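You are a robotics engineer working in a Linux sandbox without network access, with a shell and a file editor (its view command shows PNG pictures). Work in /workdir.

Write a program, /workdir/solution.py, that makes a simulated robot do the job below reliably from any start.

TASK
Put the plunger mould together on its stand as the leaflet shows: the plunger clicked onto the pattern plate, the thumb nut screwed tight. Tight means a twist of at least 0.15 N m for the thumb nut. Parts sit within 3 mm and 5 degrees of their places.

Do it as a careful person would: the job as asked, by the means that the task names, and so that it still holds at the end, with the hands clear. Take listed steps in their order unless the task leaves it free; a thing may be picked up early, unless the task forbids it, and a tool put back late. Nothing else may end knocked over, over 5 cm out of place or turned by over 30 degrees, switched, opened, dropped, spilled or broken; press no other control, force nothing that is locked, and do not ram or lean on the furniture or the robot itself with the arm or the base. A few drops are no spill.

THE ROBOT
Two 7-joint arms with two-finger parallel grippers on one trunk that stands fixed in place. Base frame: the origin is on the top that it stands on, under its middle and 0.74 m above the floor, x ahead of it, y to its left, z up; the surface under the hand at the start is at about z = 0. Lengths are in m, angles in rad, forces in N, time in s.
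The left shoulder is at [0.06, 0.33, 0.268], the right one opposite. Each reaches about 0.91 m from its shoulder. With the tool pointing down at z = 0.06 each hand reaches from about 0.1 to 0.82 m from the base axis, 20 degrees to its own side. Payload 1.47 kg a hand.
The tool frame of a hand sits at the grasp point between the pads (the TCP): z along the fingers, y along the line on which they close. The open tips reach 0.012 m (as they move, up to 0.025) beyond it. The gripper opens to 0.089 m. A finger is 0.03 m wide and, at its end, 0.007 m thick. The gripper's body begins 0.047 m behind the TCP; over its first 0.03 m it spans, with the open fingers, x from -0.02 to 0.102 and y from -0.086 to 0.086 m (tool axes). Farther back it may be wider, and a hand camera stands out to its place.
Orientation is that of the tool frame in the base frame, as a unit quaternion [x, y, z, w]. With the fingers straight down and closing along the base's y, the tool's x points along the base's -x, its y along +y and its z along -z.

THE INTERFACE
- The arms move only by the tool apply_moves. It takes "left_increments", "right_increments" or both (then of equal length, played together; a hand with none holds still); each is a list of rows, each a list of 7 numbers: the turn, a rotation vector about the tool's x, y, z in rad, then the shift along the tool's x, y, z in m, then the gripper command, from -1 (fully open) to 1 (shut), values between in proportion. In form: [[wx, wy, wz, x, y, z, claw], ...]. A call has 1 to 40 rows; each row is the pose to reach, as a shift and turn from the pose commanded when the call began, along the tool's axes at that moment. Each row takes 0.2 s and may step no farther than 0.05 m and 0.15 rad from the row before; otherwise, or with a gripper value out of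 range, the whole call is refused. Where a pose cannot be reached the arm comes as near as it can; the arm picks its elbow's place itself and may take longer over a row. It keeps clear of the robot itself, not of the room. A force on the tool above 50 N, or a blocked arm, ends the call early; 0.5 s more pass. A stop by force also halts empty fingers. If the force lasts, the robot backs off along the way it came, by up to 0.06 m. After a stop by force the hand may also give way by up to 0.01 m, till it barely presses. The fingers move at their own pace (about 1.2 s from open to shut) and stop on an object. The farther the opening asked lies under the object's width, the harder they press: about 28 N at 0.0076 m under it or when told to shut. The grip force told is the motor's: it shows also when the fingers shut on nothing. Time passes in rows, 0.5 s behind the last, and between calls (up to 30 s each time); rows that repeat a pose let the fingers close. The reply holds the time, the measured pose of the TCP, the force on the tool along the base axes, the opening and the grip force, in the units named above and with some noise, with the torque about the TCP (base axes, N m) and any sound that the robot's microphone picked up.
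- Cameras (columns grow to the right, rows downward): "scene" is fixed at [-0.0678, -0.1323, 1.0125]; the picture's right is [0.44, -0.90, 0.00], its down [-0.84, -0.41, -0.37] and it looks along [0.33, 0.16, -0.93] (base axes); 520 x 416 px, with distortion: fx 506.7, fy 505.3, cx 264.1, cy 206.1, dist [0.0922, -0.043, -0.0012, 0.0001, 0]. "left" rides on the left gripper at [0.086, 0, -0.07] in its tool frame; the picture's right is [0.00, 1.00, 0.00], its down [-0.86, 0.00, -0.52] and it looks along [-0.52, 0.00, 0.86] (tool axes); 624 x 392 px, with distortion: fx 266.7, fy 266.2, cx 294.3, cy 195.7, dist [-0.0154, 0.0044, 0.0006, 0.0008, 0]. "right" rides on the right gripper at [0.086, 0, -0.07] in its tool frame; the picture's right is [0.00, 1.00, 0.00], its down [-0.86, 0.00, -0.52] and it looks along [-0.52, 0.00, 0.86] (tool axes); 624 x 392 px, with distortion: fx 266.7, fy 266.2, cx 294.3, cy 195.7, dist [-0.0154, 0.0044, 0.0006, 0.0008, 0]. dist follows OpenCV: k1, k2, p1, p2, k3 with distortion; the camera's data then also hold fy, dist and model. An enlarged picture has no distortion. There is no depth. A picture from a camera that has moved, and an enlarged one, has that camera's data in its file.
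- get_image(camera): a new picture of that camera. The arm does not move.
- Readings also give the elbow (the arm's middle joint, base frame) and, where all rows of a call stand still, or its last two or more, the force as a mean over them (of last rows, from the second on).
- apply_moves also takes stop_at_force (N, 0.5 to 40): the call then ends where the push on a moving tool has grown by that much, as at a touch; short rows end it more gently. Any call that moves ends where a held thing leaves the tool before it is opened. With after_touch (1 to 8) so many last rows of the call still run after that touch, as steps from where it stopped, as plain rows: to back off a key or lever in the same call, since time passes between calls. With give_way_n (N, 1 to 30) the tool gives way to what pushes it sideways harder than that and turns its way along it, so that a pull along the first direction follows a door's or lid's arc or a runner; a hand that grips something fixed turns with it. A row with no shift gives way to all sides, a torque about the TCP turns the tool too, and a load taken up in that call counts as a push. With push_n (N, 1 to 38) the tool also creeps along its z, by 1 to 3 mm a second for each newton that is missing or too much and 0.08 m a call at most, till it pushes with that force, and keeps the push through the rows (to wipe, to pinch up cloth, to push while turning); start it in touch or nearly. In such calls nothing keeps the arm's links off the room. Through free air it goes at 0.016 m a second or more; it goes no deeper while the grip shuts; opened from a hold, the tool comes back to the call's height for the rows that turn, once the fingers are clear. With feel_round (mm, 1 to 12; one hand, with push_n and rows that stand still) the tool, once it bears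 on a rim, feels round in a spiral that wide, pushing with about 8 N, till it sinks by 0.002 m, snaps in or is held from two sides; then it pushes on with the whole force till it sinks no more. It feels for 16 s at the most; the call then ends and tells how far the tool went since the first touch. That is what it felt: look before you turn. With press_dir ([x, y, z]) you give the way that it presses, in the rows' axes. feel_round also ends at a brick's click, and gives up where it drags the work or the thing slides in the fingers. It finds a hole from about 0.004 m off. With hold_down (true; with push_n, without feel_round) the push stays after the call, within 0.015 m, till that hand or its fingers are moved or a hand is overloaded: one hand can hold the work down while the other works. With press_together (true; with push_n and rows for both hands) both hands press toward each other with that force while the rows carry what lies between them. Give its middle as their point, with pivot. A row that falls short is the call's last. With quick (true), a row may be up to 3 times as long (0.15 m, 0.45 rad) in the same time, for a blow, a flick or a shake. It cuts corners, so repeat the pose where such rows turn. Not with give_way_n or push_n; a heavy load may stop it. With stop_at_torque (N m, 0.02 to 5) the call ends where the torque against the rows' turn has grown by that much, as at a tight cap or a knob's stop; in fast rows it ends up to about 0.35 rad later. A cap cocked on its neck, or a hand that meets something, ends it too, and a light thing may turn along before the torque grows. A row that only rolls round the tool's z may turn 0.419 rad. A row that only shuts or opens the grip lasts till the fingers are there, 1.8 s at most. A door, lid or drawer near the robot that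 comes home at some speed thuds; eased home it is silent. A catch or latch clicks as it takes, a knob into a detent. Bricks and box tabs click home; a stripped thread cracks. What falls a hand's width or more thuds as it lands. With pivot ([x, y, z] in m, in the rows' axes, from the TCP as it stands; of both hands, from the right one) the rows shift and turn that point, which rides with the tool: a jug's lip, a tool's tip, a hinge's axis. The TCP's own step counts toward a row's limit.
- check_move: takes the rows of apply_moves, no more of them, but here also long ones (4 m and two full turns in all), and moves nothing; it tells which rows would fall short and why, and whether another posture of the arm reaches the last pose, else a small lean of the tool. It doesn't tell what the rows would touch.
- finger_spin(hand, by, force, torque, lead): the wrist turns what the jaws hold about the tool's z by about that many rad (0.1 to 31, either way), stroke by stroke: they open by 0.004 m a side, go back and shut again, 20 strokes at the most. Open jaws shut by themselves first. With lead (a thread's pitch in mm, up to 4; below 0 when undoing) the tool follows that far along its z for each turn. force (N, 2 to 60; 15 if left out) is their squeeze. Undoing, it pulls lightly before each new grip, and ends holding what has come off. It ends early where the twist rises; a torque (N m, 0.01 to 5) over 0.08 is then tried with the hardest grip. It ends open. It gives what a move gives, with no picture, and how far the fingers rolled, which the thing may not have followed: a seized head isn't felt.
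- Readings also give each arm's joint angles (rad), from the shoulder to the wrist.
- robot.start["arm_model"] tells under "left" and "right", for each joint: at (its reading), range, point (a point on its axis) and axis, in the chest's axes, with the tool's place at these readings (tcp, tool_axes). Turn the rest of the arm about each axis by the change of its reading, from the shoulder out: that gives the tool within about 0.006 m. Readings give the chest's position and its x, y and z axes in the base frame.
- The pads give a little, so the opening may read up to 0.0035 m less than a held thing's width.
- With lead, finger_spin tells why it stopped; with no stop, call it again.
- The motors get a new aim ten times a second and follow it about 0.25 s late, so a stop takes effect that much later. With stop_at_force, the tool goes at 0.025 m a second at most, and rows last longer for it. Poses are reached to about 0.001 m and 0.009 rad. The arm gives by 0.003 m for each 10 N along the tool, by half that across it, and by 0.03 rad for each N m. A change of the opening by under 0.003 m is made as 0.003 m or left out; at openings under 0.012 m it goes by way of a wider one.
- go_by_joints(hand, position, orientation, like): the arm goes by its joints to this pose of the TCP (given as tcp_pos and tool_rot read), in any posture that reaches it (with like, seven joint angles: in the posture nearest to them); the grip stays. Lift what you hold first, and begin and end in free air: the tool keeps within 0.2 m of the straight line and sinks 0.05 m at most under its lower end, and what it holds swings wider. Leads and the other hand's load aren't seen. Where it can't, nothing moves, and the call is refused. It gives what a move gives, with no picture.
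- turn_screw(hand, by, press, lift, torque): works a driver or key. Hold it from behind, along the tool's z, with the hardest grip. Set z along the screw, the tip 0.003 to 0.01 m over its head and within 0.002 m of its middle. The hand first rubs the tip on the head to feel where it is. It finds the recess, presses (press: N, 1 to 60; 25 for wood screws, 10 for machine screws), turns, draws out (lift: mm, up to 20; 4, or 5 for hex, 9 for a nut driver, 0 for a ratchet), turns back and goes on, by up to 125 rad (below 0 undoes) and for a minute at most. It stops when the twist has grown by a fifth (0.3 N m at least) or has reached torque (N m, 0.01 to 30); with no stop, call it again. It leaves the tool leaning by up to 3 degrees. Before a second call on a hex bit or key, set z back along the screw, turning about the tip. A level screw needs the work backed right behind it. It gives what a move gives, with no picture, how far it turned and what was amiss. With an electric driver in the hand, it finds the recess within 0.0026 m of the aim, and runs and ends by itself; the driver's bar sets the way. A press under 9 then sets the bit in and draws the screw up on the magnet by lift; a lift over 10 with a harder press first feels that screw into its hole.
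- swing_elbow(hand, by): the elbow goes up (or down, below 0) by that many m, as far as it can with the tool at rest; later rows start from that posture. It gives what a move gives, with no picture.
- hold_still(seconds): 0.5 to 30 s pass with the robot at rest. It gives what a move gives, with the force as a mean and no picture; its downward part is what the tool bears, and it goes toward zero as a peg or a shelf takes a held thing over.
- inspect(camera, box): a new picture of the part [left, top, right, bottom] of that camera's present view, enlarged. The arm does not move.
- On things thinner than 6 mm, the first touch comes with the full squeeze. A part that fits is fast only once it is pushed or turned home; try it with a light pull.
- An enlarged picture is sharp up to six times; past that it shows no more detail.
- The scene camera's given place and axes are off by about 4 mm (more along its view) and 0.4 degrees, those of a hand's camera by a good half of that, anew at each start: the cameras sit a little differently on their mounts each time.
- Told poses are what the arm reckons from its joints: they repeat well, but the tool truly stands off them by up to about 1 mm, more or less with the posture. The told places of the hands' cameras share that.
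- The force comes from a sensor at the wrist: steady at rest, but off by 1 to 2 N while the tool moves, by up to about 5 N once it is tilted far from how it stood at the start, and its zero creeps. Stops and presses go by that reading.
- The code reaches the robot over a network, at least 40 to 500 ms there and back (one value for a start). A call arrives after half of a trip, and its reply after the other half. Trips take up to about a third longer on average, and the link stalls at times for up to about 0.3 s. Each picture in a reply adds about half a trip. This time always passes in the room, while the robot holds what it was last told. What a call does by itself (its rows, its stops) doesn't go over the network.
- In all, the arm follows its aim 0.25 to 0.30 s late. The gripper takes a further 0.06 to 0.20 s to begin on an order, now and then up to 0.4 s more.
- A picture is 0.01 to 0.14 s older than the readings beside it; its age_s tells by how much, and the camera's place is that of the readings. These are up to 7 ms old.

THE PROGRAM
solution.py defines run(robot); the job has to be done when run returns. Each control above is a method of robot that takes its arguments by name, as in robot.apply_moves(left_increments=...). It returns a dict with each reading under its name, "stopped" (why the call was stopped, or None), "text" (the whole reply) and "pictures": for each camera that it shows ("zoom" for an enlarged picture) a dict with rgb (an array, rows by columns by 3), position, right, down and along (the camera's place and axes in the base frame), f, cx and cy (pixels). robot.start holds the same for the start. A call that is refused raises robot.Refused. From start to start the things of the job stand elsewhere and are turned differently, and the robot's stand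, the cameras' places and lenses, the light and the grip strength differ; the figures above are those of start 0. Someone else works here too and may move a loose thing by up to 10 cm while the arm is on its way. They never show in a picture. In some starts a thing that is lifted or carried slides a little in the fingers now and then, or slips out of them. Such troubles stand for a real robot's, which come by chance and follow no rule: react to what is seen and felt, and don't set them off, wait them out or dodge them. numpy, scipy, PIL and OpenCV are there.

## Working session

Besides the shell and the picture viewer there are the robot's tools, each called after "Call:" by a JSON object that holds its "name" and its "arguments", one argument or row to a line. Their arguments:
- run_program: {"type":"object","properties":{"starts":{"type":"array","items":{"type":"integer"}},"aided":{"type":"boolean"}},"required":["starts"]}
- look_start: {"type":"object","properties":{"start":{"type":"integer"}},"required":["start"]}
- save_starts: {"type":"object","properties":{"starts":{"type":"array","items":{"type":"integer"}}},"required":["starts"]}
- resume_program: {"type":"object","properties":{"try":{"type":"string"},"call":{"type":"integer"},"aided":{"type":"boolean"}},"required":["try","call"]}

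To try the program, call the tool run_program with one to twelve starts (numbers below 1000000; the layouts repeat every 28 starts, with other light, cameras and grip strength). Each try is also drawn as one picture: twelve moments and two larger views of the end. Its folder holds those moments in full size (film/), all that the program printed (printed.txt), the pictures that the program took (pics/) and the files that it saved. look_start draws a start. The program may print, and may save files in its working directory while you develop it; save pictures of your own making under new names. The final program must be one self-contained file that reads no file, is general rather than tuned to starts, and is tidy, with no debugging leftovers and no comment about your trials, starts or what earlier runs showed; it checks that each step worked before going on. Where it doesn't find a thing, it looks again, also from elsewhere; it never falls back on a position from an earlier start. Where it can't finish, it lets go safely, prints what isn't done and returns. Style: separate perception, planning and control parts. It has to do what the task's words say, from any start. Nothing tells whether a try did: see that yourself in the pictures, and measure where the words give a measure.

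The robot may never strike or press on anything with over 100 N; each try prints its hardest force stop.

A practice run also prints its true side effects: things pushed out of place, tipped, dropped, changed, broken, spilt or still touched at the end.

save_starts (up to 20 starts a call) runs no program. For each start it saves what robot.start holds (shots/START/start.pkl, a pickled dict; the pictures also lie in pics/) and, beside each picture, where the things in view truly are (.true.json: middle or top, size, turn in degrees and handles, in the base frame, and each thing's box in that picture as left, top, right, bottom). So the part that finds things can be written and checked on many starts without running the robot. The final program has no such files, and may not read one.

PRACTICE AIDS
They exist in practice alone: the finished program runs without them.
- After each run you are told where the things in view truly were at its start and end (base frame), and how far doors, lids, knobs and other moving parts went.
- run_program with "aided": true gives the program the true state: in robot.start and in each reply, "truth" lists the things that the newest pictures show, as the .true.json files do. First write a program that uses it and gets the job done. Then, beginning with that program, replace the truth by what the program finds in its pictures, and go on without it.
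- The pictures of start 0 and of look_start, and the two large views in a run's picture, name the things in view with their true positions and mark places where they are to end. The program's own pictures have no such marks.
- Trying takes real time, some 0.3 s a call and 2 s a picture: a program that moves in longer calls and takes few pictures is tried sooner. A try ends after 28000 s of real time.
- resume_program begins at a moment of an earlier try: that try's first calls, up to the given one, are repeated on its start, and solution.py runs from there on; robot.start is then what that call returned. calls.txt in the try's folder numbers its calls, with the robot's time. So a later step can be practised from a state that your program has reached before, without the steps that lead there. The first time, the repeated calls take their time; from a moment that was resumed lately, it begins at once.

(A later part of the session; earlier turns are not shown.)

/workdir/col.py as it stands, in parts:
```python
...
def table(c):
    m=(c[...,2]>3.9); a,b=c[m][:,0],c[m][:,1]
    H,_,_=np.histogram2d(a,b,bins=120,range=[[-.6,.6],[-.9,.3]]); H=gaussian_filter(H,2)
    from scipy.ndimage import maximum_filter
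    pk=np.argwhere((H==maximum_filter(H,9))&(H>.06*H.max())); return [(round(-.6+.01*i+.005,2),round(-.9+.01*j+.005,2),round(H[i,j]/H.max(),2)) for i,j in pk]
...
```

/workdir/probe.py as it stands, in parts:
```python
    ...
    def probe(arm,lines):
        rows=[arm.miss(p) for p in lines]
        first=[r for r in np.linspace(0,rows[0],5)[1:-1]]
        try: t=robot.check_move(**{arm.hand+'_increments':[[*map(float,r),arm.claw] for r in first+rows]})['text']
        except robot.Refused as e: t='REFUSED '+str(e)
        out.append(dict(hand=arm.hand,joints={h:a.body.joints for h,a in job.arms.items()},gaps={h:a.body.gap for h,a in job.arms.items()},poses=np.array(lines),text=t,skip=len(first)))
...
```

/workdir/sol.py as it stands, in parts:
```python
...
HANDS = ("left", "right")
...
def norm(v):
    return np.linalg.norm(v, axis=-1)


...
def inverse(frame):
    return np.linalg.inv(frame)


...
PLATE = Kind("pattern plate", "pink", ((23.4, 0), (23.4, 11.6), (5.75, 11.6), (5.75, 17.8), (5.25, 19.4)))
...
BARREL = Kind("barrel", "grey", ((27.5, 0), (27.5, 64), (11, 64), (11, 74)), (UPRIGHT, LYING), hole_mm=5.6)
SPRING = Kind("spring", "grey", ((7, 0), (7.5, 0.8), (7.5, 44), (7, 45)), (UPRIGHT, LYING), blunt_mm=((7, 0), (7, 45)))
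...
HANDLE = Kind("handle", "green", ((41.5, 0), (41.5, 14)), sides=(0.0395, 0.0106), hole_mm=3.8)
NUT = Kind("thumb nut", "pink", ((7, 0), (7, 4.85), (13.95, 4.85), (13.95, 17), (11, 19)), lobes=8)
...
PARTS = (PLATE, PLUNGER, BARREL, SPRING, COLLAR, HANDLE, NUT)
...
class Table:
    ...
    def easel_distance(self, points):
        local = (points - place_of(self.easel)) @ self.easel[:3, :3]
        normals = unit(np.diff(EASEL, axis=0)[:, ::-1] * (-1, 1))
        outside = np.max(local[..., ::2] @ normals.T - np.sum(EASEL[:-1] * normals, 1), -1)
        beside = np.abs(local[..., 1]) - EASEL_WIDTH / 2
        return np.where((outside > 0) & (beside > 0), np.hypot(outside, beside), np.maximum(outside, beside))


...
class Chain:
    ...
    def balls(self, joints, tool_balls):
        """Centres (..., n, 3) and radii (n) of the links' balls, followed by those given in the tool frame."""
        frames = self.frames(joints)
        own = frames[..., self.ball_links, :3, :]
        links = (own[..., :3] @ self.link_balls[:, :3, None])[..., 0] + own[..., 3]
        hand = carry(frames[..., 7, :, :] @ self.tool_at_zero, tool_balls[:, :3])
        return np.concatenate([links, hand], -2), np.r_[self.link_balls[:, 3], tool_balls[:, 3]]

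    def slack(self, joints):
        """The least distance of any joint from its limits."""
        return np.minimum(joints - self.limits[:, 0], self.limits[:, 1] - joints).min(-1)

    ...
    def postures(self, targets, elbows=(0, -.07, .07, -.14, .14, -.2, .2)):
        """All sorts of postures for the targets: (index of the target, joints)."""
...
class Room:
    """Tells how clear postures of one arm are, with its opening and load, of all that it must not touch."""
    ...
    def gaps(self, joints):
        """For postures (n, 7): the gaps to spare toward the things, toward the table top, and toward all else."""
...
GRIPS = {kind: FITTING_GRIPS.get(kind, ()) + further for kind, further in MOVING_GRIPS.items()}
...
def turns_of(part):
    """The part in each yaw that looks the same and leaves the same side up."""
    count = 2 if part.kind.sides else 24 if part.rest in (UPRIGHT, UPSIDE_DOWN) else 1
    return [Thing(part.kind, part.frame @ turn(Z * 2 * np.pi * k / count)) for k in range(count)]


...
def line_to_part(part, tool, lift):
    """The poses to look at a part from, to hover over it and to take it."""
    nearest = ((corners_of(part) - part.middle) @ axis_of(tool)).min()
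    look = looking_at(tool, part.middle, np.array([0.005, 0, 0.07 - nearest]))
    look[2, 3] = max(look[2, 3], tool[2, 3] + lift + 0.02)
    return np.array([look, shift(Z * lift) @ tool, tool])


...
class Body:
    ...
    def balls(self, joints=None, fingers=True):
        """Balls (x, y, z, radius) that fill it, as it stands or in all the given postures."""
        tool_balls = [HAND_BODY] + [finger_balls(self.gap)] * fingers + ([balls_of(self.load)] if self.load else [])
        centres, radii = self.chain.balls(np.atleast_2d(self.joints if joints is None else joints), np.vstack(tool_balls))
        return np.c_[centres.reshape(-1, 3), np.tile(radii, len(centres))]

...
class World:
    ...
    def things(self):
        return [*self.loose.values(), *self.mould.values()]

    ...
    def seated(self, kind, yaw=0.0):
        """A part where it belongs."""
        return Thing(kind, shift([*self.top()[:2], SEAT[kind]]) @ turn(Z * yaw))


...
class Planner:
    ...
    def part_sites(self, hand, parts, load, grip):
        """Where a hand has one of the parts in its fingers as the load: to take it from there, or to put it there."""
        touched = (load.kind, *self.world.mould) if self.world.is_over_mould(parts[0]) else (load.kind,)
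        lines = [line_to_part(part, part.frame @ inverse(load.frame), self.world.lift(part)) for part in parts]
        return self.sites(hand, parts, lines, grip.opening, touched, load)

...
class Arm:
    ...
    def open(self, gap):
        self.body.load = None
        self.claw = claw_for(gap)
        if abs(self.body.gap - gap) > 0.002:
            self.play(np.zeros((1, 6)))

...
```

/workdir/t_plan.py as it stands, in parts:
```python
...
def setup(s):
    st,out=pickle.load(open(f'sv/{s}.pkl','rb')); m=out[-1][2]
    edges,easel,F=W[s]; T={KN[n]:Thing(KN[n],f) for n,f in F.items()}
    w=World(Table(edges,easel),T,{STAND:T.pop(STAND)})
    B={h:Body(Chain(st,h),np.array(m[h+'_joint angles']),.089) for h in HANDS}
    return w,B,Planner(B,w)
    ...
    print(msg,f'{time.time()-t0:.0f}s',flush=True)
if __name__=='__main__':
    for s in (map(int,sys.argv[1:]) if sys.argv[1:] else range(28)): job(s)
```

```bash
cd /workdir; export OMP_NUM_THREADS=1 OPENBLAS_NUM_THREADS=1; python t_probe.py; cat > t_why.py <<'E'
from t_plan import *
import sol
def detail(room,q):
    c,r=room.chain.balls(q[None],room.tool_balls); a,b=room.pairs
    d=(norm(c[:,a]-c[:,b])-r[a]-r[b]-room.pair_berths)[0]; links=np.r_[room.chain.ball_links,np.full(len(room.tool_balls),7)]
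    i=d.argmin(); n=len(room.chain.ball_links)
    out={f'self{links[a[i]]}-{links[b[i]]}.{b[i]-n}':d[i]}
    cm,rm=c[0,room.moving],r[room.moving]
    D=norm(cm[:,None]-room.robot[:,:3])-rm[:,None]-room.robot[:,3]; i,j=np.unravel_index(D.argmin(),D.shape)
    out[f'robot{np.nonzero(room.moving)[0][i]-n}@{np.round(room.robot[j,:3],2)}']=D[i,j]
    out['easel']=(room.table.easel_distance(cm)-rm).min()-.015
    out['edge']=min((dist+(0.01 if w else .2)-cm@nn-rm).min() for nn,dist,w in room.table.edges)
    g=room.gaps(q[None])[:,0]; out['things']=g[0]; out['top']=g[1]+.002; out['slack']=(room.chain.slack(q)-.15)/10
    k=min(out,key=out.get); return out[k],k
def why(s,kind,seat=False):
    w,B,P=setup(s); part=w.loose[kind]
    for k in PARTS[:PARTS.index(kind)]: w.loose.pop(k); w.mould[k]=w.seated(k)
    print('##',s,kind.name,part.middle,np.degrees(part.tilt))
    for h in HANDS:
        for grip in GRIPS[kind]:
            if abs(np.radians(abs(grip.slant))-part.rest)>1.1: continue
            load=grip.load(part); parts=turns_of(part); c=B[h].chain
            lines=np.array([line_to_part(p,p.frame@inverse(load.frame),.03) for p in parts])
            th=[t for t in w.things() if t.kind is not kind]
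            res=[]
            for j,ld in((2,None),(0,load)):
                room=Room(c,w.table,th,grip.opening,ld); i,Q=c.postures(lines[:,j])
                res.append(max((detail(room,q) for q in Q),default=(-1,'noik')))
            if res[0][0]>-.04: print(h,grip.slant,*[f'| {v*1000:.0f} {k}' for v,k in res],'sites',len(P.part_sites(h,parts,load,grip)))
if __name__=='__main__':
    for s,k in((2,PLATE),(10,PLATE),(3,SPRING),(3,NUT),(4,HANDLE),(14,HANDLE),(22,HANDLE),(18,NUT),(19,SPRING),(21,BARREL)): why(s,k)
E
python t_why.py
```

```text
== otherfoot
uld meet the other arm 55 54(7.12,z10) 54(7.12,z10) 57(7.12,z10) 61(8,z24) 62(7.12,z10) 62(7.12,z10) 62(7.12,z14) 64(7.9,z29) 65(7.12,z14) 68(7.12,z10) 68(7.12,z16) 69(7.8,z16) 71(6,z26) 71(7.12,z24) 71(8,z19) 72(7.8,z29) 72(7.8,z16) 73(8,z2) 74(7.4,z17) 77(7.12,z27) 78(7.9,z12) 79(7.12,z27) 82(7.1,z34) 83(7.9,z16) 83(7.8,z13) 84(8,z19) 85(7.8,z13) 85(6,z38) 87(7.3,z13) 89(6,z38) 90(7.3,z13) 90(7.8,z13) 91(7.8,z13) 92(7.9,z16) 98(7.12,z20) 100(7.3,z13) 101(7.3,z17) 102(7.1,z17) 103(8,z24) 103(7.12,z10) 103(7.9,z13) 108(7.12,z26) 109(7.12,z29) 110(8,z11) 111(8,z8) 111(7.4,z13) 111(7.9,z29) 114(7.1,z16) 116(8,z11) 117(8,z8) 118(7.1,z34) 118(7.12,z27) 122(6,z30) 128(8,z19) 139(7.9,z29)
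 meet the robot's body 19 46(7.12,z16) 57(7.8,z16) 58(7.12,z10) 61(7.12,z10) 61(7.12,z14) 63(7.9,z13) 64(7.9,z11) 66(7.12,z10) 69(7.12,z14) 70(8,z12) 72(7.12,z15) 73(7.9,z12) 76(7.12,z10) 80(7.1,z18) 85(8,z2) 85(8,z3) 86(7.4,z13) 90(8,z8) 91(7.4,z13)
== mast
(1 is at the shoulder) 1 -23(7.3,z11)
(1 is at the shoulder) 1 2(7.12,z14)
none 8 -24(7.9,z29) -22(7.8,z29) -18(8,z24) -15(7.11,z29) -12(8,z24) -12(8,z24) -1(8,z17) 4(8,z18)
uld meet the other arm 1 107(7.12,z7)
 meet the robot's body 71 -42(7.12,z10) -39(7.12,z10) -38(7.12,z10) -37(7.6,z10) -34(7.6,z10) -34(7.8,z10) -33(7.5,z9) -33(7.5,z9) -32(7.6,z9) -32(7.6,z9) -32(7.12,z28) -32(7.5,z9) -32(7.5,z9) -31(7.5,z9) -31(7.5,z9) -30(7.5,z9) -30(7.3,z12) -30(7.5,z9) -29(7.6,z9) -28(7.6,z9) -27(7.7,z9) -26(7.6,z9) -26(8,z9) -26(7.6,z9) -26(8,z11) -25(8,z10) -25(8,z9) -25(7.12,z27) -25(7.9,z12) -24(7.12,z25) -24(7.12,z10) -24(7.12,z27) -23(7.6,z9) -23(7.10,z26) -23(8,z9) -23(7.3,z12) -23(7.9,z25) -23(8,z9) -23(8,z10) -22(8,z9) -22(7.12,z10) -22(7.5,z10) -21(7.12,z27) -20(8,z9) -20(8,z9) -19(7.12,z10) -19(7.12,z12) -18(7.12,z10) -18(8,z9) -18(7.3,z10) -18(7.7,z9) -18(7.12,z14) -16(7.5,z9) -15(7.4,z9) -15(7.8,z13) -14(6,z39) -14(7.12,z11) -14(7.9,z13) -13(8,z11) -12(7.6,z9)
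== ownfoot
(1 is at the shoulder) 6 -4(5,z33) -3(5,z33) 0(6,z31) 7(6,z31) 8(6,z31) 8(6,z31)
(1 is at the shoulder) 1 31(6,z33)
(1 is at the shoulder) 18 -8(5,z29) -4(6,z24) 9(5,z28) 9(5,z30) 10(6,z28) 12(6,z27) 12(6,z27) 12(6,z27) 13(6,z27) 13(6,z27) 13(6,z27) 14(6,z27) 16(6,z27) 16(6,z27) 17(6,z22) 23(6,z27) 28(6,z24) 38(6,z28)
 meet the robot's body 38 -44(5,z18) -43(5,z17) -2(5,z20) 8(7.12,z14) 9(7.8,z29) 9(6,z27) 11(7.12,z24) 11(7.12,z15) 11(7.3,z28) 12(7.9,z29) 12(8,z24) 12(6,z27) 12(6,z27) 12(6,z27) 12(6,z27) 12(7.9,z29) 12(7.9,z30) 13(5,z29) 14(7.12,z27) 14(7.8,z29) 15(8,z24) 15(6,z27) 15(7.12,z27) 16(7.12,z12) 16(7.9,z30) 16(7.8,z30) 16(6,z27) 17(7.9,z30) 19(7.9,z17) 23(8,z23) 25(8,z25) 29(8,z3) 29(8,z13) 30(8,z3) 31(7.12,z10) 32(8,z25) 36(8,z9) 38(6,z29)
== hand
(1 is at the shoulder) 2 53(7.12,z30,o8) 129(7.12,z32,o8)
(1 is at the shoulder) 6 -7(8,z26,o8) 45(8,z30,o8) 46(8,z31,o8) 57(8,z35,o7) 66(8,z34,o7) 134(8,z35,o8)
none 16 -24(8,z26,o8) -23(7.9,z31,o7) -18(8,z26,o8) -17(8,z26,o8) -13(8,z25,o8) -12(8,z27,o8) -11(8,z26,o8) -10(8,z25,o8) -10(8,z26,o8) -7(8,z26,o8) 9(8,z28,o8) 25(8,z36,o7) 30(8,z31,o7) 31(8,z31,o8) 34(8,z33,o7) 37(8,z31,o8)
uld meet the other arm 26 -43(7.8,z34,o7) -39(7.9,z37,o7) -33(8,z35,o7) -32(8,z36,o7) -30(7.4,z36,o7) -30(7.4,z37,o7) -28(7.3,z41,o7) -28(7.5,z41,o7) -25(7.5,z36,o7) -24(7.9,z43,o7) -21(7.0,z36,o7) -19(8,z41,o7) -19(7.9,z43,o7) -16(7.6,z42,o7) -14(7.5,z40,o7) -12(8,z36,o7) -7(8,z38,o7) -6(7.6,z33,o7) -4(7.12,z44,o7) -4(7.9,z43,o6) -4(8,z32,o7) -2(8,z35,o7) -1(8,z35,o7) 1(8,z34,o7) 5(7.9,z39,o7) 61(6,z51,o6)
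 meet the robot's body 22 -31(7.5,z35,o7) -16(7.9,z42,o7) -16(7.9,z40,o7) -9(8,z33,o7) 56(8,z37,o7) 62(7.12,z33,o8) 64(7.4,z33,o7) 71(7.8,z34,o8) 82(8,z35,o7) 90(7.3,z35,o7) 97(7.12,z39,o7) 100(7.12,z36,o8) 104(8,z34,o8) 115(8,z32,o7) 123(8,z31,o8) 129(7.12,z34,o8) 151(8,z32,o8) 155(8,z33,o8) 163(8,z30,o8) 166(8,z33,o8) 174(8,z33,o8) 185(8,z31,o8)
## 2 pattern plate [0.16  0.303 0.01 ] 0.0
left 22 | -10 slack | 2 slack sites 0
left 35 | -8 self0-7.13 | 23 slack sites 0
left -35 | -29 self0-7.12 | 14 self0-7.12 sites 0
right 12 | -24 robot9@[0.06 0.33 0.14] | -1 robot46@[0.06 0.33 0.07] sites 0
right -12 | -34 robot32@[0.06 0.33 0.07] | -18 robot32@[0.06 0.33 0.14] sites 0
right 22 | -8 robot9@[0.06 0.33 0.14] | 15 robot46@[0.06 0.33 0.07] sites 0
right -22 | -28 robot27@[0.06 0.33 0.04] | -10 robot12@[0.06 0.33 0.14] sites 0
right 35 | -7 robot13@[0.06 0.33 0.04] | 31 things sites 0
right -35 | -29 robot27@[0.06 0.33 0.04] | 21 robot12@[0.06 0.33 0.14] sites 0
## 10 pattern plate [0.151 0.271 0.01 ] 0.0
left 22 | -8 slack | 3 slack sites 0
left -22 | -37 self0-7.12 | -12 slack sites 0
left 35 | 5 self0-7.23 | 25 slack sites 0
left -35 | -22 self0-7.12 | 19 self0-7.12 sites 0
right 0 | -34 robot12@[0.06 0.33 0.11] | -31 robot12@[0.06 0.33 0.14] sites 0
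right 12 | -20 robot9@[0.06 0.33 0.14] | 3 robot9@[0.06 0.33 0.14] sites 0
right -12 | -27 robot32@[0.06 0.33 0.07] | -16 robot12@[0.06 0.33 0.14] sites 0
right 22 | -4 robot9@[0.06 0.33 0.14] | 20 robot46@[0.06 0.33 0.07] sites 0
right -22 | -25 robot12@[0.06 0.33 0.14] | -5 robot12@[0.06 0.33 0.14] sites 0
right 35 | 5 robot23@[0.06 0.33 0.04] | 37 robot46@[0.06 0.33 0.07] sites 0
right -35 | -23 robot27@[0.06 0.33 0.04] | 26 robot12@[0.06 0.33 0.14] sites 0
## 3 spring [0.266 0.164 0.008] 89.99999999999999
left 30 | 6 things | 29 things sites 0
left -30 | -37 top | 13 top sites 0
left 45 | 6 things | 29 things sites 0
left -45 | -4 top | 30 things sites 0
left 65 | 2 things | 35 things sites 0
left -65 | 2 things | 33 things sites 0
right 45 | -2 slack | -1000 noik sites 0
right -45 | -4 top | -1000 noik sites 0
right 65 | 2 things | 35 things sites 0
right -65 | 2 things | 33 things sites 0
## 3 thumb nut [0.158 0.328 0.01 ] 0.0
left 30 | -6 self0-7.23 | 13 slack sites 0
left -30 | -28 self0-7.12 | -7 self0-7.12 sites 0
right 15 | -24 robot9@[0.06 0.33 0.14] | 3 robot9@[0.06 0.33 0.2 ] sites 0
right -15 | -32 robot12@[0.06 0.33 0.14] | -21 robot12@[0.06 0.33 0.14] sites 0
right 30 | -6 robot23@[0.06 0.33 0.04] | 19 robot13@[0.06 0.33 0.07] sites 0
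right -30 | -32 robot12@[0.06 0.33 0.14] | -0 robot12@[0.06 0.33 0.14] sites 0
## 4 handle [ 0.181 -0.32   0.007] 0.0
left 0 | -29 robot4@[ 0.06 -0.33  0.14] | -26 robot22@[ 0.06 -0.33  0.14] sites 0
left 15 | -20 robot32@[ 0.06 -0.33  0.07] | -12 robot32@[ 0.06 -0.33  0.14] sites 0
left -15 | -20 robot22@[ 0.06 -0.33  0.07] | -6 robot22@[ 0.06 -0.33  0.14] sites 0
left 30 | -13 robot32@[ 0.06 -0.33  0.07] | 15 robot23@[ 0.06 -0.33  0.07] sites 0
left -30 | -13 robot22@[ 0.06 -0.33  0.07] | 12 things sites 0
right 30 | -13 self0-7.32 | 7 slack sites 0
right -30 | -13 self0-7.22 | 3 slack sites 0
## 14 handle [ 0.196 -0.359  0.007] 0.0
left 0 | -12 robot3@[ 0.06 -0.33  0.14] | -12 robot32@[ 0.06 -0.33  0.14] sites 0
left 15 | -13 robot32@[ 0.06 -0.33  0.07] | -13 robot32@[ 0.06 -0.33  0.14] sites 0
left -15 | -13 robot22@[ 0.06 -0.33  0.07] | -11 robot22@[ 0.06 -0.33  0.14] sites 0
left 30 | -13 robot32@[ 0.06 -0.33  0.07] | -0 robot32@[ 0.06 -0.33  0.14] sites 0
left -30 | -13 robot22@[ 0.06 -0.33  0.07] | 4 robot22@[ 0.06 -0.33  0.14] sites 0
right 30 | -12 slack | 7 slack sites 0
right -30 | -12 slack | 2 slack sites 0
## 22 handle [ 0.17  -0.355  0.007] 0.0
left 0 | -34 robot3@[ 0.06 -0.33  0.14] | -27 robot32@[ 0.06 -0.33  0.14] sites 0
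right 30 | -10 self0-7.13 | 11 slack sites 0
right -30 | -16 self0-7.12 | 8 slack sites 0
## 18 thumb nut [ 0.163 -0.332  0.01 ] 0.0
left 15 | -18 robot9@[ 0.06 -0.33  0.14] | 9 robot9@[ 0.06 -0.33  0.14] sites 0
left -15 | -27 robot22@[ 0.06 -0.33  0.07] | -15 robot12@[ 0.06 -0.33  0.14] sites 0
left 30 | -0 robot23@[ 0.06 -0.33  0.04] | 24 robot23@[ 0.06 -0.33  0.07] sites 0
left -30 | -25 robot12@[ 0.06 -0.33  0.14] | 5 robot12@[ 0.06 -0.33  0.14] sites 0
right 30 | -1 self0-7.23 | 15 slack sites 0
right -30 | -23 self0-7.12 | -2 self0-7.12 sites 0
## 19 spring [0.072 0.225 0.023] 0.0
left 30 | -3 self0-7.13 | 19 slack sites 0
left -30 | -19 self0-7.12 | 11 self0-7.12 sites 0
left 45 | -3 self0-7.13 | 35 things sites 0
left -45 | -13 self0-7.12 | 37 slack sites 0
right 0 | -37 robot4@[0.06 0.33 0.14] | -23 robot32@[0.06 0.33 0.14] sites 0
right 15 | -18 robot8@[0.06 0.33 0.14] | 12 robot8@[0.06 0.33 0.23] sites 0
right -15 | -28 robot32@[0.06 0.33 0.11] | -6 robot32@[0.06 0.33 0.14] sites 0
right 30 | -3 robot13@[0.06 0.33 0.04] | 28 robot23@[0.06 0.33 0.11] sites 0
right -30 | -17 robot22@[0.06 0.33 0.11] | 15 robot12@[0.06 0.33 0.2 ] sites 0
right 45 | -3 robot13@[0.06 0.33 0.04] | 35 things sites 0
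right -45 | -12 robot27@[0.06 0.33 0.04] | 46 robot9@[0.07 0.01 0.1 ] sites 0
## 21 barrel [0.042 0.227 0.037] 0.0
left 30 | 3 slack | 22 robot12@[0.07 0.01 0.1 ] sites 0
left -30 | -26 self0-7.12 | 23 self2-7.12 sites 0
left 45 | 2 self0-7.23 | 36 self0-7.13 sites 0
left -45 | -15 self0-7.27 | 36 slack sites 0
right 30 | 3 robot13@[0.06 0.33 0.07] | 23 robot23@[0.06 0.33 0.14] sites 0
right -30 | -25 robot27@[0.06 0.33 0.07] | 21 robot12@[0.06 0.33 0.23] sites 0
right 0 | -38 robot32@[0.06 0.33 0.11] | -22 robot30@[0.06 0.33 0.14] sites 0
right 45 | 1 robot23@[0.06 0.33 0.04] | 31 robot23@[0.06 0.33 0.11] sites 0
right -45 | -11 robot12@[0.06 0.33 0.14] | 38 robot17@[0.06 0.33 0.11] sites 0
```

```bash
cd /workdir; python - <<'E'
import pickle,re
st,out=pickle.load(open('runs/020_start0/probe.pkl','rb'))
seen=set()
for o in out:
    k=re.sub(r'[\d.\-]+','#',o['text']); k=re.sub(r'(#, )+','',k)
    if k not in seen and len(seen)<12: seen.add(k); print(o['text'][:600]); print('--')
print(st['arm_model']['left']['range'])
E
sed -n 1,140p runs/018_start6/log.txt | cut -c1-170
```

```text
left hand would fall short: row 18, 19, 20, 21, 22, 23, 24, 25, 26, 27, 28, 29, 30, 31, 32, 33, 34, 35, 36, 37, 38 (row 18: the arm would meet the robot's body; short by 0.005 m and 0.0 rad; no clear posture reaches the last pose from here)
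--
left hand would fall short: row 13, 14, 15, 16, 17, 18, 19, 20, 21, 22, 23, 24, 25, 26, 27, 28, 29, 30, 31, 32, 33, 34, 35, 36, 37, 38 (row 13: the arm would meet the other arm; short by 0.008 m and 0.0 rad; no clear posture reaches the last pose from here)
--
left hand would fall short: row 8, 9, 10, 11, 12, 13, 14, 15, 16, 17, 18, 19, 20, 21, 22, 23, 24, 25, 26, 27, 28, 29, 30, 31, 32, 33, 34, 35, 36, 37, 38 (row 8: the arm is stretched; short by 0.008 m and 0.0 rad; no clear posture reaches the last pose from here)
--
left hand would fall short: row 33, 34, 35, 36, 37, 38 (row 33: the arm would meet the robot's body; short by 0.009 m and 0.0 rad; no clear posture reaches the last pose from here; it does with the tool turned by [-0.244, 0.436, 0.14] rad about the base axes)
--
left hand would fall short: row 30, 31, 32, 33, 34, 35, 36, 37, 38 (row 30: the arm would meet the robot's body; short by 0.008 m and 0.0 rad; another posture of the arm reaches the last pose)
--
every row is in reach
--
left hand would fall short: row 3, 4, 5, 6, 7, 8, 9, 10, 11, 12, 13, 14, 15, 16, 17, 18, 19, 20, 21, 22, 23, 24, 25, 26, 27, 28, 29, 30, 31, 32, 33, 34, 35, 36, 37, 38 (row 3: joint 4 at its end (1 is at the shoulder); short by 0.023 m and 0.087 rad; no clear posture reaches the last pose from here)
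--
right hand would fall short: row 23, 24, 25, 26, 27, 28, 29, 30, 31, 32, 33, 34, 35, 36, 37, 38 (row 23: the arm would meet the other arm; short by 0.005 m and 0.0 rad; no clear posture reaches the last pose from here)
--
right hand would fall short: row 19, 20, 21, 22, 23, 24, 25, 26, 27, 28, 29, 30, 31, 32, 33, 34, 35, 36, 37, 38 (row 19: the arm would meet the robot's body; short by 0.007 m and 0.0 rad; no clear posture reaches the last pose from here)
--
right hand would fall short: row 3, 4, 5, 6, 7, 8, 9, 10, 11, 12, 13, 14, 15, 16, 17, 18, 19, 20, 21, 22, 23, 24, 25, 26, 27, 28, 29, 30, 31, 32, 33, 34, 35, 36, 37, 38 (row 3: the arm is stretched; short by 0.009 m and 0.035 rad; no clear posture reaches the last pose from here)
--
right hand would fall short: row 31, 32, 33, 34, 35, 36, 37, 38 (row 31: the arm would meet the robot's body; short by 0.003 m and 0.0 rad; no clear posture reaches the last pose from here; it does with the tool turned by [0.419, 0.0, 0.314] rad about the base axes)
--
right hand would fall short: row 3, 4, 5, 6, 7, 8, 9, 10, 11, 12, 13, 14, 15, 16, 17, 18, 19, 20, 21, 22, 23, 24, 25, 26, 27, 28, 29, 30, 31, 32, 33, 34, 35, 36, 37, 38 (row 3: joint 2, 7 at its end (1 is at the shoulder); short by 0.018 m and 0.087 rad; no clear posture reaches the last pose from here)
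--
[[-3.05433, 3.05433], [-2.02458, 2.05949], [-3.05433, 3.05433], [-0.05236, 3.15905], [-3.05433, 3.05433], [-1.65806, 3.10669], [-3.05433, 3.05433]]
[1 1] l apply 1  p [353.8 379.1 360.2] F [ 0.  -0.3  0. ] T [ 6.  0. -1.] g 88.8 head pan, tilt: [0.642, 1.058]
[2 2] r apply 2  p [387.6  53.3 360.1] F [ 0.1 -0.2 -0.2] T [2. 2. 1.] g 88.8 head pan, tilt: [0.642, 1.058]
[3 3] l go_by 0  p [353.8 379.  360.1] F [ 0.  -0.1 -0.1] T [ 2.  0. -1.] g 88.8 dq 0.00 head pan, tilt: [0.642, 1.058]
[5 6] l go_by 0  p [353.6 379.1 360.1] F [-0.1  0.  -0.1] T [ 1. -1. -1.] g 88.8 dq 0.05 head pan, tilt: [0.642, 1.058]
[7 9] l go_by 0  p [353.5 378.7 360.4] F [0. 0. 0.] T [0. 1. 0.] g 88.8 dq 0.06 head pan, tilt: [0.642, 1.058]
[9 11] l go_by 0  p [352.8 379.2 360.3] F [ 0.1  0.  -0.1] T [1. 1. 1.] g 88.8 dq 0.07 head pan, tilt: [0.642, 1.058]
[10 13] l go_by 0  p [353.8 378.7 360.4] F [-0.1  0.  -0.1] T [ 1. -1.  0.] g 88.8 dq 0.05 head pan, tilt: [0.642, 1.058]
[12 15] r go_by 0  p [386.9  54.3 360.3] F [-0.2 -0.3 -0.1] T [ 5. -2.  0.] g 88.8 dq 0.00 head pan, tilt: [0.642, 1.058]
[14 18] r go_by 0  p [387.2  54.2 360. ] F [ 0.  -0.2  0.1] T [3. 0. 1.] g 88.8 dq 0.03 head pan, tilt: [0.642, 1.058]
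[16 21] r go_by 0  p [387.2  53.6 359.5] F [ 0.  -0.1 -0.1] T [2. 0. 0.] g 88.8 dq 0.07 head pan, tilt: [0.642, 1.058]
[18 24] r go_by 0  p [387.2  53.3 359.9] F [-0.1 -0.4  0. ] T [ 5. -2.  1.] g 88.8 dq 0.10 head pan, tilt: [0.642, 1.058]
[19 24] PLAN pattern plate right 0 0.1 0.2 final
[20 32] l go_by 0  p [266.2 405.1 450.2] F [-0.7  0.  -0.2] T [ 4. -7.  1.] g 88.8 dq 0.02 head pan, tilt: [0.642, 1.058]
[21 34] r apply 1  p [387.2  53.4 359.9] F [-0.2 -0.2  0.1] T [ 4. -4.  0.] g 62.9 head pan, tilt: [0.642, 1.058]
[22 36] r go_by 0  p [257.  193.5  89.4] F [-0.4 -0.3 -0.1] T [ 1. -4.  0.] g 62.9 dq 0.03 head pan, tilt: [0.642, 1.058]
[24 37] resting pattern plate share 0.98 moved [-0.5 -0.4 -0.5] tilt 0.0 err [-0.1  0.4 -0.8] truetilt 0
[25 39] r apply 2  p [261.5 194.5  54.3] F [ 0.2 -0.1  0.4] T [2. 3. 0.] g 62.9 head pan, tilt: [0.642, 1.058]
[26 41] r apply 8 {'stop_at_force': 3.0} p [262.  194.5  24.6] F [-0.3 -0.1  0.1] T [ 1. -4.  0.] g 62.9 head pan, tilt: [0.642, 1.058]
[27 44] r apply 1  p [262.2 194.3  24.5] F [-0.3 -0.1  0.1] T [ 0. -5.  0.] g 47.4 head pan, tilt: [0.642, 1.058]
[28 45] r apply 2  p [261.8 194.   54.5] F [-0.1 -0.4 -0.4] T [ 7. -1.  1.] g 47.4 head pan, tilt: [0.642, 1.058]
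[29 46] r apply 2  p [256.7 193.   89.2] F [-0.1 -0.3 -0.7] T [ 6. -2.  0.] g 47.4 head pan, tilt: [0.642, 1.058]
[30 47] r go_by 0  p [311.6 251.7 104.9] F [-0.4 -0.1 -0.2] T [ 1. -6.  1.] g 47.4 dq 0.01 head pan, tilt: [0.642, 1.058]
[31 49] r go_by 0  p [359.6 288.  116.8] F [-0.1 -0.3 -0.3] T [ 3. -2.  2.] g 47.4 dq 0.03 head pan, tilt: [0.642, 1.058]
[33 50] held pattern plate share 0.94 moved [-0.8  0.2 -1.2] tilt 0.6 err [-0.8  0.1 -1.6] truetilt 0
[34 50] mould stand share 0.96 moved [-0.5 -0.8 -0. ] err [-0.8  0.4  0. ]
[35 52] r apply 2  p [394.4 277.3 104.7] F [0.1 0.1 0.2] T [-1.  2.  0.] g 47.4 head pan, tilt: [0.642, 1.058]
[36 54] r apply 2  p [394.2 277.   81.8] F [ 0.1 -0.3  0.2] T [4. 1. 1.] g 47.4 head pan, tilt: [0.642, 1.058]
[37 56] r apply 5 {'stop_at_force': 3.0} p [394.2 276.9  72.9] F [ 0.  -0.1  0.3] T [ 3. -1.  0.] g 47.4 head pan, tilt: [0.642, 1.058] stopped in row 5 (right hand): the
[38 57] r apply 1  p [394.2 276.9  72.9] F [-0.2 -0.2 -0.1] T [ 3. -2.  0.] g 63.3 head pan, tilt: [0.642, 1.058]
[39 58] r apply 2  p [394.3 276.6 103.7] F [ 0.  -0.3 -0.1] T [ 5. -1.  1.] g 63.3 head pan, tilt: [0.642, 1.058]
[41 59] height pattern plate share 0.97 moved [ 0.5 -0.9 -0.7] tilt 0.1 err [-0.3  0.5 -1. ] truetilt 0
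[41 59] PLAN plunger left 47 1.2 2.7 [ 200. -100.   55.]
[42 63] r go_by 0  p [369.5 184.9 303.1] F [ 0.  -0.3  0.2] T [ 4. -1. -1.] g 63.3 dq 0.06 head pan, tilt: [0.642, 1.058]
[43 66] r go_by 0  p [331.5  30.9 428.4] F [ 0.2 -0.2  0.2] T [2. 4. 0.] g 63.3 dq 0.19 head pan, tilt: [0.642, 1.058]
[44 67] r go_by 0  p [ 290.1 -136.7  450.4] F [ 0.  -0.5  0.2] T [7. 2. 0.] g 63.3 dq 0.02 head pan, tilt: [0.642, 1.058]
[45 69] l apply 1  p [266.6 405.1 450.5] F [ 0.3 -0.1 -0.3] T [2. 5. 1.] g 25.5 head pan, tilt: [0.642, 1.058]
[46 70] l go_by 0  p [343.9 503.5 334. ] F [ 0.1  0.  -0.2] T [ 0.  3. -1.] g 25.5 dq 0.06 head pan, tilt: [0.642, 1.058]
[47 72] l go_by 0  p [381.7 548.7 187.8] F [-0.3 -0.6 -0.2] T [ 7. -1. -1.] g 25.5 dq 0.04 head pan, tilt: [0.642, 1.058]
[48 74] l go_by 0  p [419.7 539.2  78.6] F [-0.2 -0.2 -0.1] T [ 5. -1.  1.] g 25.5 dq 0.01 head pan, tilt: [0.642, 1.058]
[50 75] resting plunger share 0.76 moved [-0.   1.2 -0.9] tilt 101.7 err [ 0.3  0.9 -0.7] truetilt 102
[51 77] l apply 5  p [403.1 450.   57.1] F [-0.1 -0.6 -0.1] T [5. 1. 0.] g 25.5 head pan, tilt: [0.642, 1.058]
[52 80] l apply 8 {'stop_at_force': 3.0} p [404.  451.3  27.6] F [-0.1 -0.4 -0.2] T [3. 0. 1.] g 25.5 head pan, tilt: [0.642, 1.058]
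[53 81] l apply 1  p [403.8 451.6  28.5] F [-0.1 -0.5  0.1] T [5. 0. 0.] g 9.6 head pan, tilt: [0.642, 1.058]
[54 82] l apply 2  p [403.9 450.2  57.9] F [ 0.1 -0.4 -0.2] T [ 8.  1. -2.] g 9.6 head pan, tilt: [0.642, 1.058]
[55 84] l apply 5  p [418.6 540.3  77. ] F [-0.1 -0.6 -0.4] T [ 7. -1.  0.] g 9.6 head pan, tilt: [0.642, 1.058]
[56 86] l go_by 0  p [456.7 282.2 224.9] F [ 0.  -0.5 -0.4] T [ 7.  1. -4.] g 9.6 dq 0.02 head pan, tilt: [0.642, 1.058]
[57 88] l go_by 0  p [352.4  53.4 228.1] F [-0.1 -0.6 -0.6] T [ 6.  2. -3.] g 9.6 dq 0.07 head pan, tilt: [0.642, 1.058]
[58 90] l go_by 0  p [238.2 -33.7 133.5] F [-0.1 -0.5 -0.5] T [ 7.  0. -2.] g 9.6 dq 0.07 head pan, tilt: [0.642, 1.058]
[60 92] held plunger share 0.95 moved [-2.2 -3.8 -2.6] tilt 1.3 err [-1.8 -3.  -2. ] truetilt 0
[61 94] l apply 4  p [210.1 -82.8  86.7] F [-0.3 -0.7 -0.5] T [ 7.  0. -1.] g 9.6 head pan, tilt: [0.642, 1.058]
[62 96] l apply 9 {'stop_at_force': 3.0} p [209.5 -82.2  62.4] F [ 0.  -0.8 -0.4] T [10.  1. -6.] g 9.6 head pan, tilt: [0.642, 1.058]
[63 99] l apply 10 {'stop_at_force': 2.0} p [210.4 -83.   55.1] F [ 0.3 -1.   0.3] T [11.  2. -7.] g 9.6 head pan, tilt: [0.642, 1.058] stopped in row 10 (left hand): the
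[64 100] l apply 1  p [210.4 -83.   55.1] F [ 0.1 -0.7  0. ] T [ 8.  2. -4.] g 25.5 head pan, tilt: [0.642, 1.058]
[65 102] l apply 2  p [209.5 -82.3  86.5] F [ 0.  -0.6 -0.3] T [ 4.  3. -5.] g 25.5 head pan, tilt: [0.642, 1.058]
[66 103] l apply 4  p [239.4 -32.4 131.2] F [ 0.  -0.6 -0.1] T [ 7.  1. -5.] g 25.5 head pan, tilt: [0.642, 1.058]
[66 103] PLAN plunger left 0 0.4 0.3 final
[67 106] r go_by 0  p [366.  -72.  449.6] F [-0.3 -0.5  0.4] T [ 6. -5.  0.] g 63.3 dq 0.11 head pan, tilt: [0.642, 1.058]
[68 107] l go_by 0  p [174.1 -42.6 198.3] F [ 0.1 -0.4  0.2] T [ 8.  1. -3.] g 25.5 dq 0.03 head pan, tilt: [0.642, 1.058]
[69 109] l go_by 0  p [174.6 -49.9 209.6] F [ 0.2 -0.6 -0.3] T [ 9.  5. -3.] g 25.5 dq 0.00 head pan, tilt: [0.642, 1.058]
[70 111] l go_by 0  p [196.9 -96.6 180.1] F [0.5 0.1 0. ] T [0. 7. 0.] g 25.5 dq 0.15 head pan, tilt: [0.642, 1.058]
[72 112] resting plunger share 0.92 moved [ 1.8  2.7 -1.3] tilt 0.1 err [-0.2  0.7 -1.3] truetilt 0
[73 114] l apply 5  p [201.9 -96.9  99.1] F [ 0.1 -0.3  0.2] T [ 5.  1. -1.] g 25.5 head pan, tilt: [0.642, 1.058]
[74 116] l apply 8 {'stop_at_force': 3.0} p [201.5 -98.3  69.6] F [ 0.1 -0.4  0. ] T [7. 2. 1.] g 25.5 head pan, tilt: [0.642, 1.058]
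[75 118] l apply 1  p [201.5 -98.3  69.6] F [ 0.  -0.4 -0.2] T [6. 2. 1.] g 10.0 head pan, tilt: [0.642, 1.058]
[76 119] l apply 2  p [201.8 -97.   99.6] F [ 0.3 -0.2 -0.7] T [6. 8. 1.] g 10.0 head pan, tilt: [0.642, 1.058]
[77 121] l apply 4  p [198.2 -93.5 179.1] F [ 0.1 -0.4 -0.7] T [7. 2. 1.] g 10.0 head pan, tilt: [0.642, 1.058]
[78 123] l go_by 0  p [292.   -1.7 233.5] F [ 0.3 -0.2 -0.6] T [3. 4. 0.] g 10.0 dq 0.00 head pan, tilt: [0.642, 1.058]
[79 124] l go_by 0  p [352.4 106.7 235. ] F [ 0.   0.2 -0.7] T [-1. -1.  0.] g 10.0 dq 0.00 head pan, tilt: [0.642, 1.058]
[80 126] l go_by 0  p [384.1 243.1 178.1] F [-0.1 -0.2 -0.4] T [ 6. -1.  1.] g 10.0 dq 0.04 head pan, tilt: [0.642, 1.058]
[82 127] held plunger share 0.89 moved [-0.5 -2.2 -2. ] tilt 1.5 err [-0.5 -1.7 -2.6] truetilt 0
[83 127] mould pattern plate share 0.97 moved [ 0.6 -0.9 -0. ] err [-0.2  0.5 -0.3]
[83 127] mould stand share 1.00 moved [ 0.1  0.5 -0. ] err [-0.2  0.   0. ]
[83 127] mould pattern plate share 0.95 moved [0.1 0.2 0. ] err [-0.2  0.7 -0.3]
[84 130] l apply 3  p [394.7 279.8 211.3] F [ 0.5 -0.1 -0.6] T [4. 7. 0.] g 10.0 head pan, tilt: [0.642, 1.058]
[85 132] l apply 4  p [394.2 279.5 143.8] F [ 0.  -0.3 -0.5] T [4. 0. 1.] g 10.0 head pan, tilt: [0.642, 1.058]
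[86 134] l apply 7 {'stop_at_force': 3.0} p [394.6 280.  131.4] F [0.3 0.  0.2] T [6. 4. 1.] g 10.0 head pan, tilt: [0.642, 1.058]
[87 136] l apply 5 {'push_n': 25} p [396.4 279.8 128.8] F [-7.2 -0.4 22.7] T [ 7. 35.  1.] g 10.0 head pan, tilt: [0.642, 1.058] heard: snap
[88 136] l apply 1  p [395.6 279.6 129. ] F [-0.2 -0.2  4.5] T [ 5.  1. -2.] g 10.0 head pan, tilt: [0.642, 1.058]
[89 138] l apply 1  p [394.8 279.6 129. ] F [ 0.4 -0.7  2.9] T [10. -2.  0.] g 10.0 head pan, tilt: [0.642, 1.058]
[90 138] l apply 1  p [394.8 279.7 129. ] F [ 0.5 -0.2  0.9] T [4. 2. 0.] g 10.0 head pan, tilt: [0.642, 1.058]
[91 139] l apply 1  p [394.1 280.7 135.2] F [ 0.1  0.  -0.9] T [1. 2. 1.] g 10.0 head pan, tilt: [0.642, 1.058]
[92 141] l apply 5 {'stop_at_force': 2.0} p [395.5 279.9 131. ] F [ 0.3 -0.3 -0.8] T [6. 6. 0.] g 10.0 head pan, tilt: [0.642, 1.058]
[93 142] l apply 1  p [395.5 279.9 131. ] F [ 0.1 -0.1 -0.2] T [3. 3. 0.] g 25.5 head pan, tilt: [0.642, 1.058]
[94 144] l apply 5  p [395.  279.6 211.1] F [ 0.1 -0.1 -0.2] T [4. 2. 0.] g 25.5 head pan, tilt: [0.642, 1.058]
[96 145] height plunger share 0.85 moved [ 0.7  0.3 -2.5] tilt 0.6 err [-0.5 -0.7 -2.5] truetilt 0
[96 145] PLAN barrel left 30 0.2 0.4 final
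[97 149] l apply 1  p [395.  279.6 210.7] F [ 0.3  0.  -0.2] T [2. 4. 0.] g 70.7 head pan, tilt: [0.642, 1.058]
[98 150] l go_by 0  p [474.8 346.3 193.1] F [ 0.1 -0.3 -0.3] T [5. 2. 0.] g 70.7 dq 0.06 head pan, tilt: [0.642, 1.058]
[99 152] l go_by 0  p [537.7 448.8 132.6] F [-0.1 -0.2 -0.3] T [ 3. -1.  2.] g 70.7 dq 0.06 head pan, tilt: [0.642, 1.058]
[101 153] resting barrel share 0.94 moved [-0.1 -0.9 -0.9] tilt 0.2 err [ 0.7  0.4 -0.9] truetilt 0
[102 155] l apply 4  p [549.3 401.9  91.4] F [ 0.  -0.1  0. ] T [2. 0. 1.] g 70.7 head pan, tilt: [0.642, 1.058]
[103 158] l apply 8 {'stop_at_force': 3.0} p [550.3 404.3  61.6] F [ 0.1 -0.2  0.1] T [ 4.  1. -1.] g 70.7 head pan, tilt: [0.642, 1.058]
[104 160] l apply 1  p [550.4 404.4  61.8] F [ 0.1 -0.4  0.2] T [ 5. -1.  1.] g 54.8 head pan, tilt: [0.642, 1.058]
[105 161] l apply 2  p [549.4 402.7  92. ] F [ 0.1 -0.1 -0.7] T [ 1.  1. -1.] g 54.8 head pan, tilt: [0.642, 1.058]
[106 162] l apply 4  p [537.2 447.5 131.8] F [ 0.4 -0.4 -0.8] T [ 5.  5. -3.] g 54.8 head pan, tilt: [0.642, 1.058]
[107 164] l go_by 0  p [481.2 340.3 186.1] F [ 0.2 -0.7 -0.7] T [ 9.  5. -4.] g 54.8 dq 0.02 head pan, tilt: [0.642, 1.058]
[108 166] l go_by 0  p [395.5 276.5 296.1] F [-0.2 -0.5 -1. ] T [10.  2. -5.] g 54.8 dq 0.23 head pan, tilt: [0.642, 1.058]
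[110 167] held barrel share 0.96 moved [-0.2 -0.  -0.4] tilt 0.0 err [-0.5 -0.2 -1. ] truetilt 0
[111 167] mould plunger share 0.88 moved [ 0.5  1.1 -0. ] err [-0.6  0.2 -0. ]
[111 167] mould stand share 0.00 NONE
[111 167] mould plunger share 0.89 moved [ 0.  0. -0.] err [-0.6  0.2 -0. ]
[112 167] mould plunger share 0.83 moved [ 0.1 -0.  -0. ] err [-0.6  0.1 -0. ]
[113 170] l apply 3  p [399.2 278.1 245.1] F [ 0.1 -0.5 -0.6] T [ 9.  5. -4.] g 54.8 head pan, tilt: [0.642, 1.058]
[114 171] l apply 1  p [399.3 278.1 237.1] F [-0.1 -0.5 -0.9] T [ 9.  2. -3.] g 54.8 head pan, tilt: [0.642, 1.058]
[115 180] l apply 40 {'stop_at_force': 3.0} p [399.4 278.1  76.1] F [-0.4 -0.7  0.6] T [10.  5. -5.] g 54.8 head pan, tilt: [0.642, 1.058] stopped in row 40 (left hand): 
[116 182] l apply 1  p [399.3 278.1  76.1] F [ 0.  -0.6 -0.1] T [10.  2. -4.] g 71.0 head pan, tilt: [0.642, 1.058]
[117 184] l apply 9  p [398.9 278.5 245.4] F [ 0.  -0.8 -0.2] T [12.  3. -6.] g 71.0 head pan, tilt: [0.642, 1.058]
[119 186] height barrel share 0.95 moved [-0.5 -0.2 -0.5] tilt 0.2 err [-1.1 -0.  -0.5] truetilt 0
[119 186] PLAN spring left 0 1.0 0.2 final
[120 190] l apply 1  p [398.9 278.2 245. ] F [ 0.  -0.7 -0.3] T [11.  3. -6.] g 31.1 head pan, tilt: [0.642, 1.058]
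[121 192] l go_by 0  p [285.   80.4 201.1] F [ 0.2 -0.2 -0.8] T [6. 6. 0.] g 31.1 dq 0.03 head pan, tilt: [0.642, 1.058]
[122 193] l go_by 0  p [175.4  48.1 114.9] F [ 0.   0.  -0.4] T [2. 2. 0.] g 31.1 dq 0.01 head pan, tilt: [0.642, 1.058]
[124 194] resting spring share 0.59 moved [ 3.1 -0.3  1.9] tilt 0.2 err [ 2.5 -0.7  1.4] truetilt 0
[125 196] l apply 2  p [182.   45.3  78.8] F [-0.1  0.  -0.1] T [2. 0. 0.] g 31.1 head pan, tilt: [0.642, 1.058]
[126 198] l apply 8 {'stop_at_force': 3.0} p [181.9  44.9  49.1] F [-0.2 -0.2 -0.1] T [ 4. -2.  0.] g 31.1 head pan, tilt: [0.642, 1.058]
[127 200] l apply 1  p [181.8  44.9  49.2] F [-0.1  0.  -0.1] T [3. 0. 1.] g 15.9 head pan, tilt: [0.642, 1.058]
[128 201] l apply 2  p [183.1  45.2  79. ] F [ 0.  -0.2 -0.3] T [3. 0. 1.] g 15.9 head pan, tilt: [0.642, 1.058]
[129 202] l apply 2  p [177.6  48.2 116.8] F [ 0.3 -0.4 -0.6] T [7. 5. 0.] g 15.9 head pan, tilt: [0.642, 1.058]
[130 204] l go_by 0  p [312.2 121.3 201.2] F [-0.3 -0.3 -0.2] T [ 5. -3.  0.] g 15.9 dq 0.00 head pan, tilt: [0.642, 1.058]
[131 206] l go_by 0  p [394.7 314.2 257.1] F [-0.1 -0.3 -0.4] T [6. 0. 0.] g 15.9 dq 0.00 head pan, tilt: [0.642, 1.058]
[133 207] held spring share 0.39 NONE
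[134 207] mould barrel share 0.90 moved [0.1 0.2 0. ] err [-0.5  0.3 -0. ]
[134 207] mould stand share 0.98 moved [-1.1  0.1 -0. ] err [-0.6  1.4  0. ]
[134 207] mould barrel share 0.93 moved [-0. -0. -0.] err [-0.5  0.3 -0. ]
[135 207] mould plunger share 0.91 moved [-0.2  0.2 -0. ] err [-0.7  0.5 -0. ]
[136 211] l apply 3  p [393.5 278.6 228.5] F [-0.1 -0.4  0. ] T [7. 0. 1.] g 15.9 head pan, tilt: [0.642, 1.058]
[137 212] l apply 1  p [394.4 279.1 221.9] F [ 0.  -0.1 -0.2] T [3. 1. 1.] g 15.9 head pan, tilt: [0.642, 1.058]
[138 215] l apply 40 {'stop_at_force': 3.0} p [394.7 279.2 206.1] F [-0.2 -0.2  0.4] T [1. 0. 1.] g 15.9 head pan, tilt: [0.642, 1.058] stopped in row 9 (left hand): the 
[139 221] l apply 5 {'push_n': 8, 'feel_round': 4} p [395.1 278.1 137. ] F [ 0.1 -0.7  0.6] T [7. 5. 1.] g 15.9 the left tool went since the first touch: [-0.0012, -0.000
[140 222] l apply 2 {'stop_at_force': 3.0} p [395.2 278.1 137. ] F [-0.3 -0.2  0.5] T [2. 2. 1.] g 15.9 head pan, tilt: [0.642, 1.058] stopped in row 2 (left hand): the f
[141 224] l apply 1  p [395.2 278.1 136.9] F [-0.1 -0.3 -0.2] T [ 6. -2.  1.] g 31.8 head pan, tilt: [0.642, 1.058]
[142 226] l apply 5  p [394.9 278.2 229.7] F [ 0.2  0.  -0.2] T [1. 5. 0.] g 31.8 head pan, tilt: [0.642, 1.058]
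[144 227] height spring share 0.49 NONE
[144 227] PLAN collar right 0 0.2 0.3 final
[145 231] l go_by 0  p [288.8 523.1 319.8] F [ 0.1 -0.4  0.1] T [7. 4. 0.] g 31.8 dq 0.01 head pan, tilt: [0.642, 1.058]
[146 233] r apply 1  p [366.4 -73.6 449.6] F [ 0.3 -0.1  0. ] T [2. 5. 1.] g 40.0 head pan, tilt: [0.642, 1.058]
[147 236] r go_by 0  p [305.6 150.5 350.4] F [ 0.1 -0.4  0. ] T [5. 1. 1.] g 40.0 dq 0.01 head pan, tilt: [0.642, 1.058]
[148 237] r go_by 0  p [228.  267.8  80.5] F [-0.1 -0.8  0.4] T [15. -1.  1.] g 40.0 dq 0.02 head pan, tilt: [0.642, 1.058]
[150 239] resting collar share 0.99 moved [-0.9 -0.7 -0.2] tilt 0.1 err [-0.2 -0.2 -0.2] truetilt 0
[151 240] r apply 2  p [230.6 271.   56.4] F [ 0.  -0.5  0.2] T [7. 0. 1.] g 40.0 head pan, tilt: [0.642, 1.058]
```

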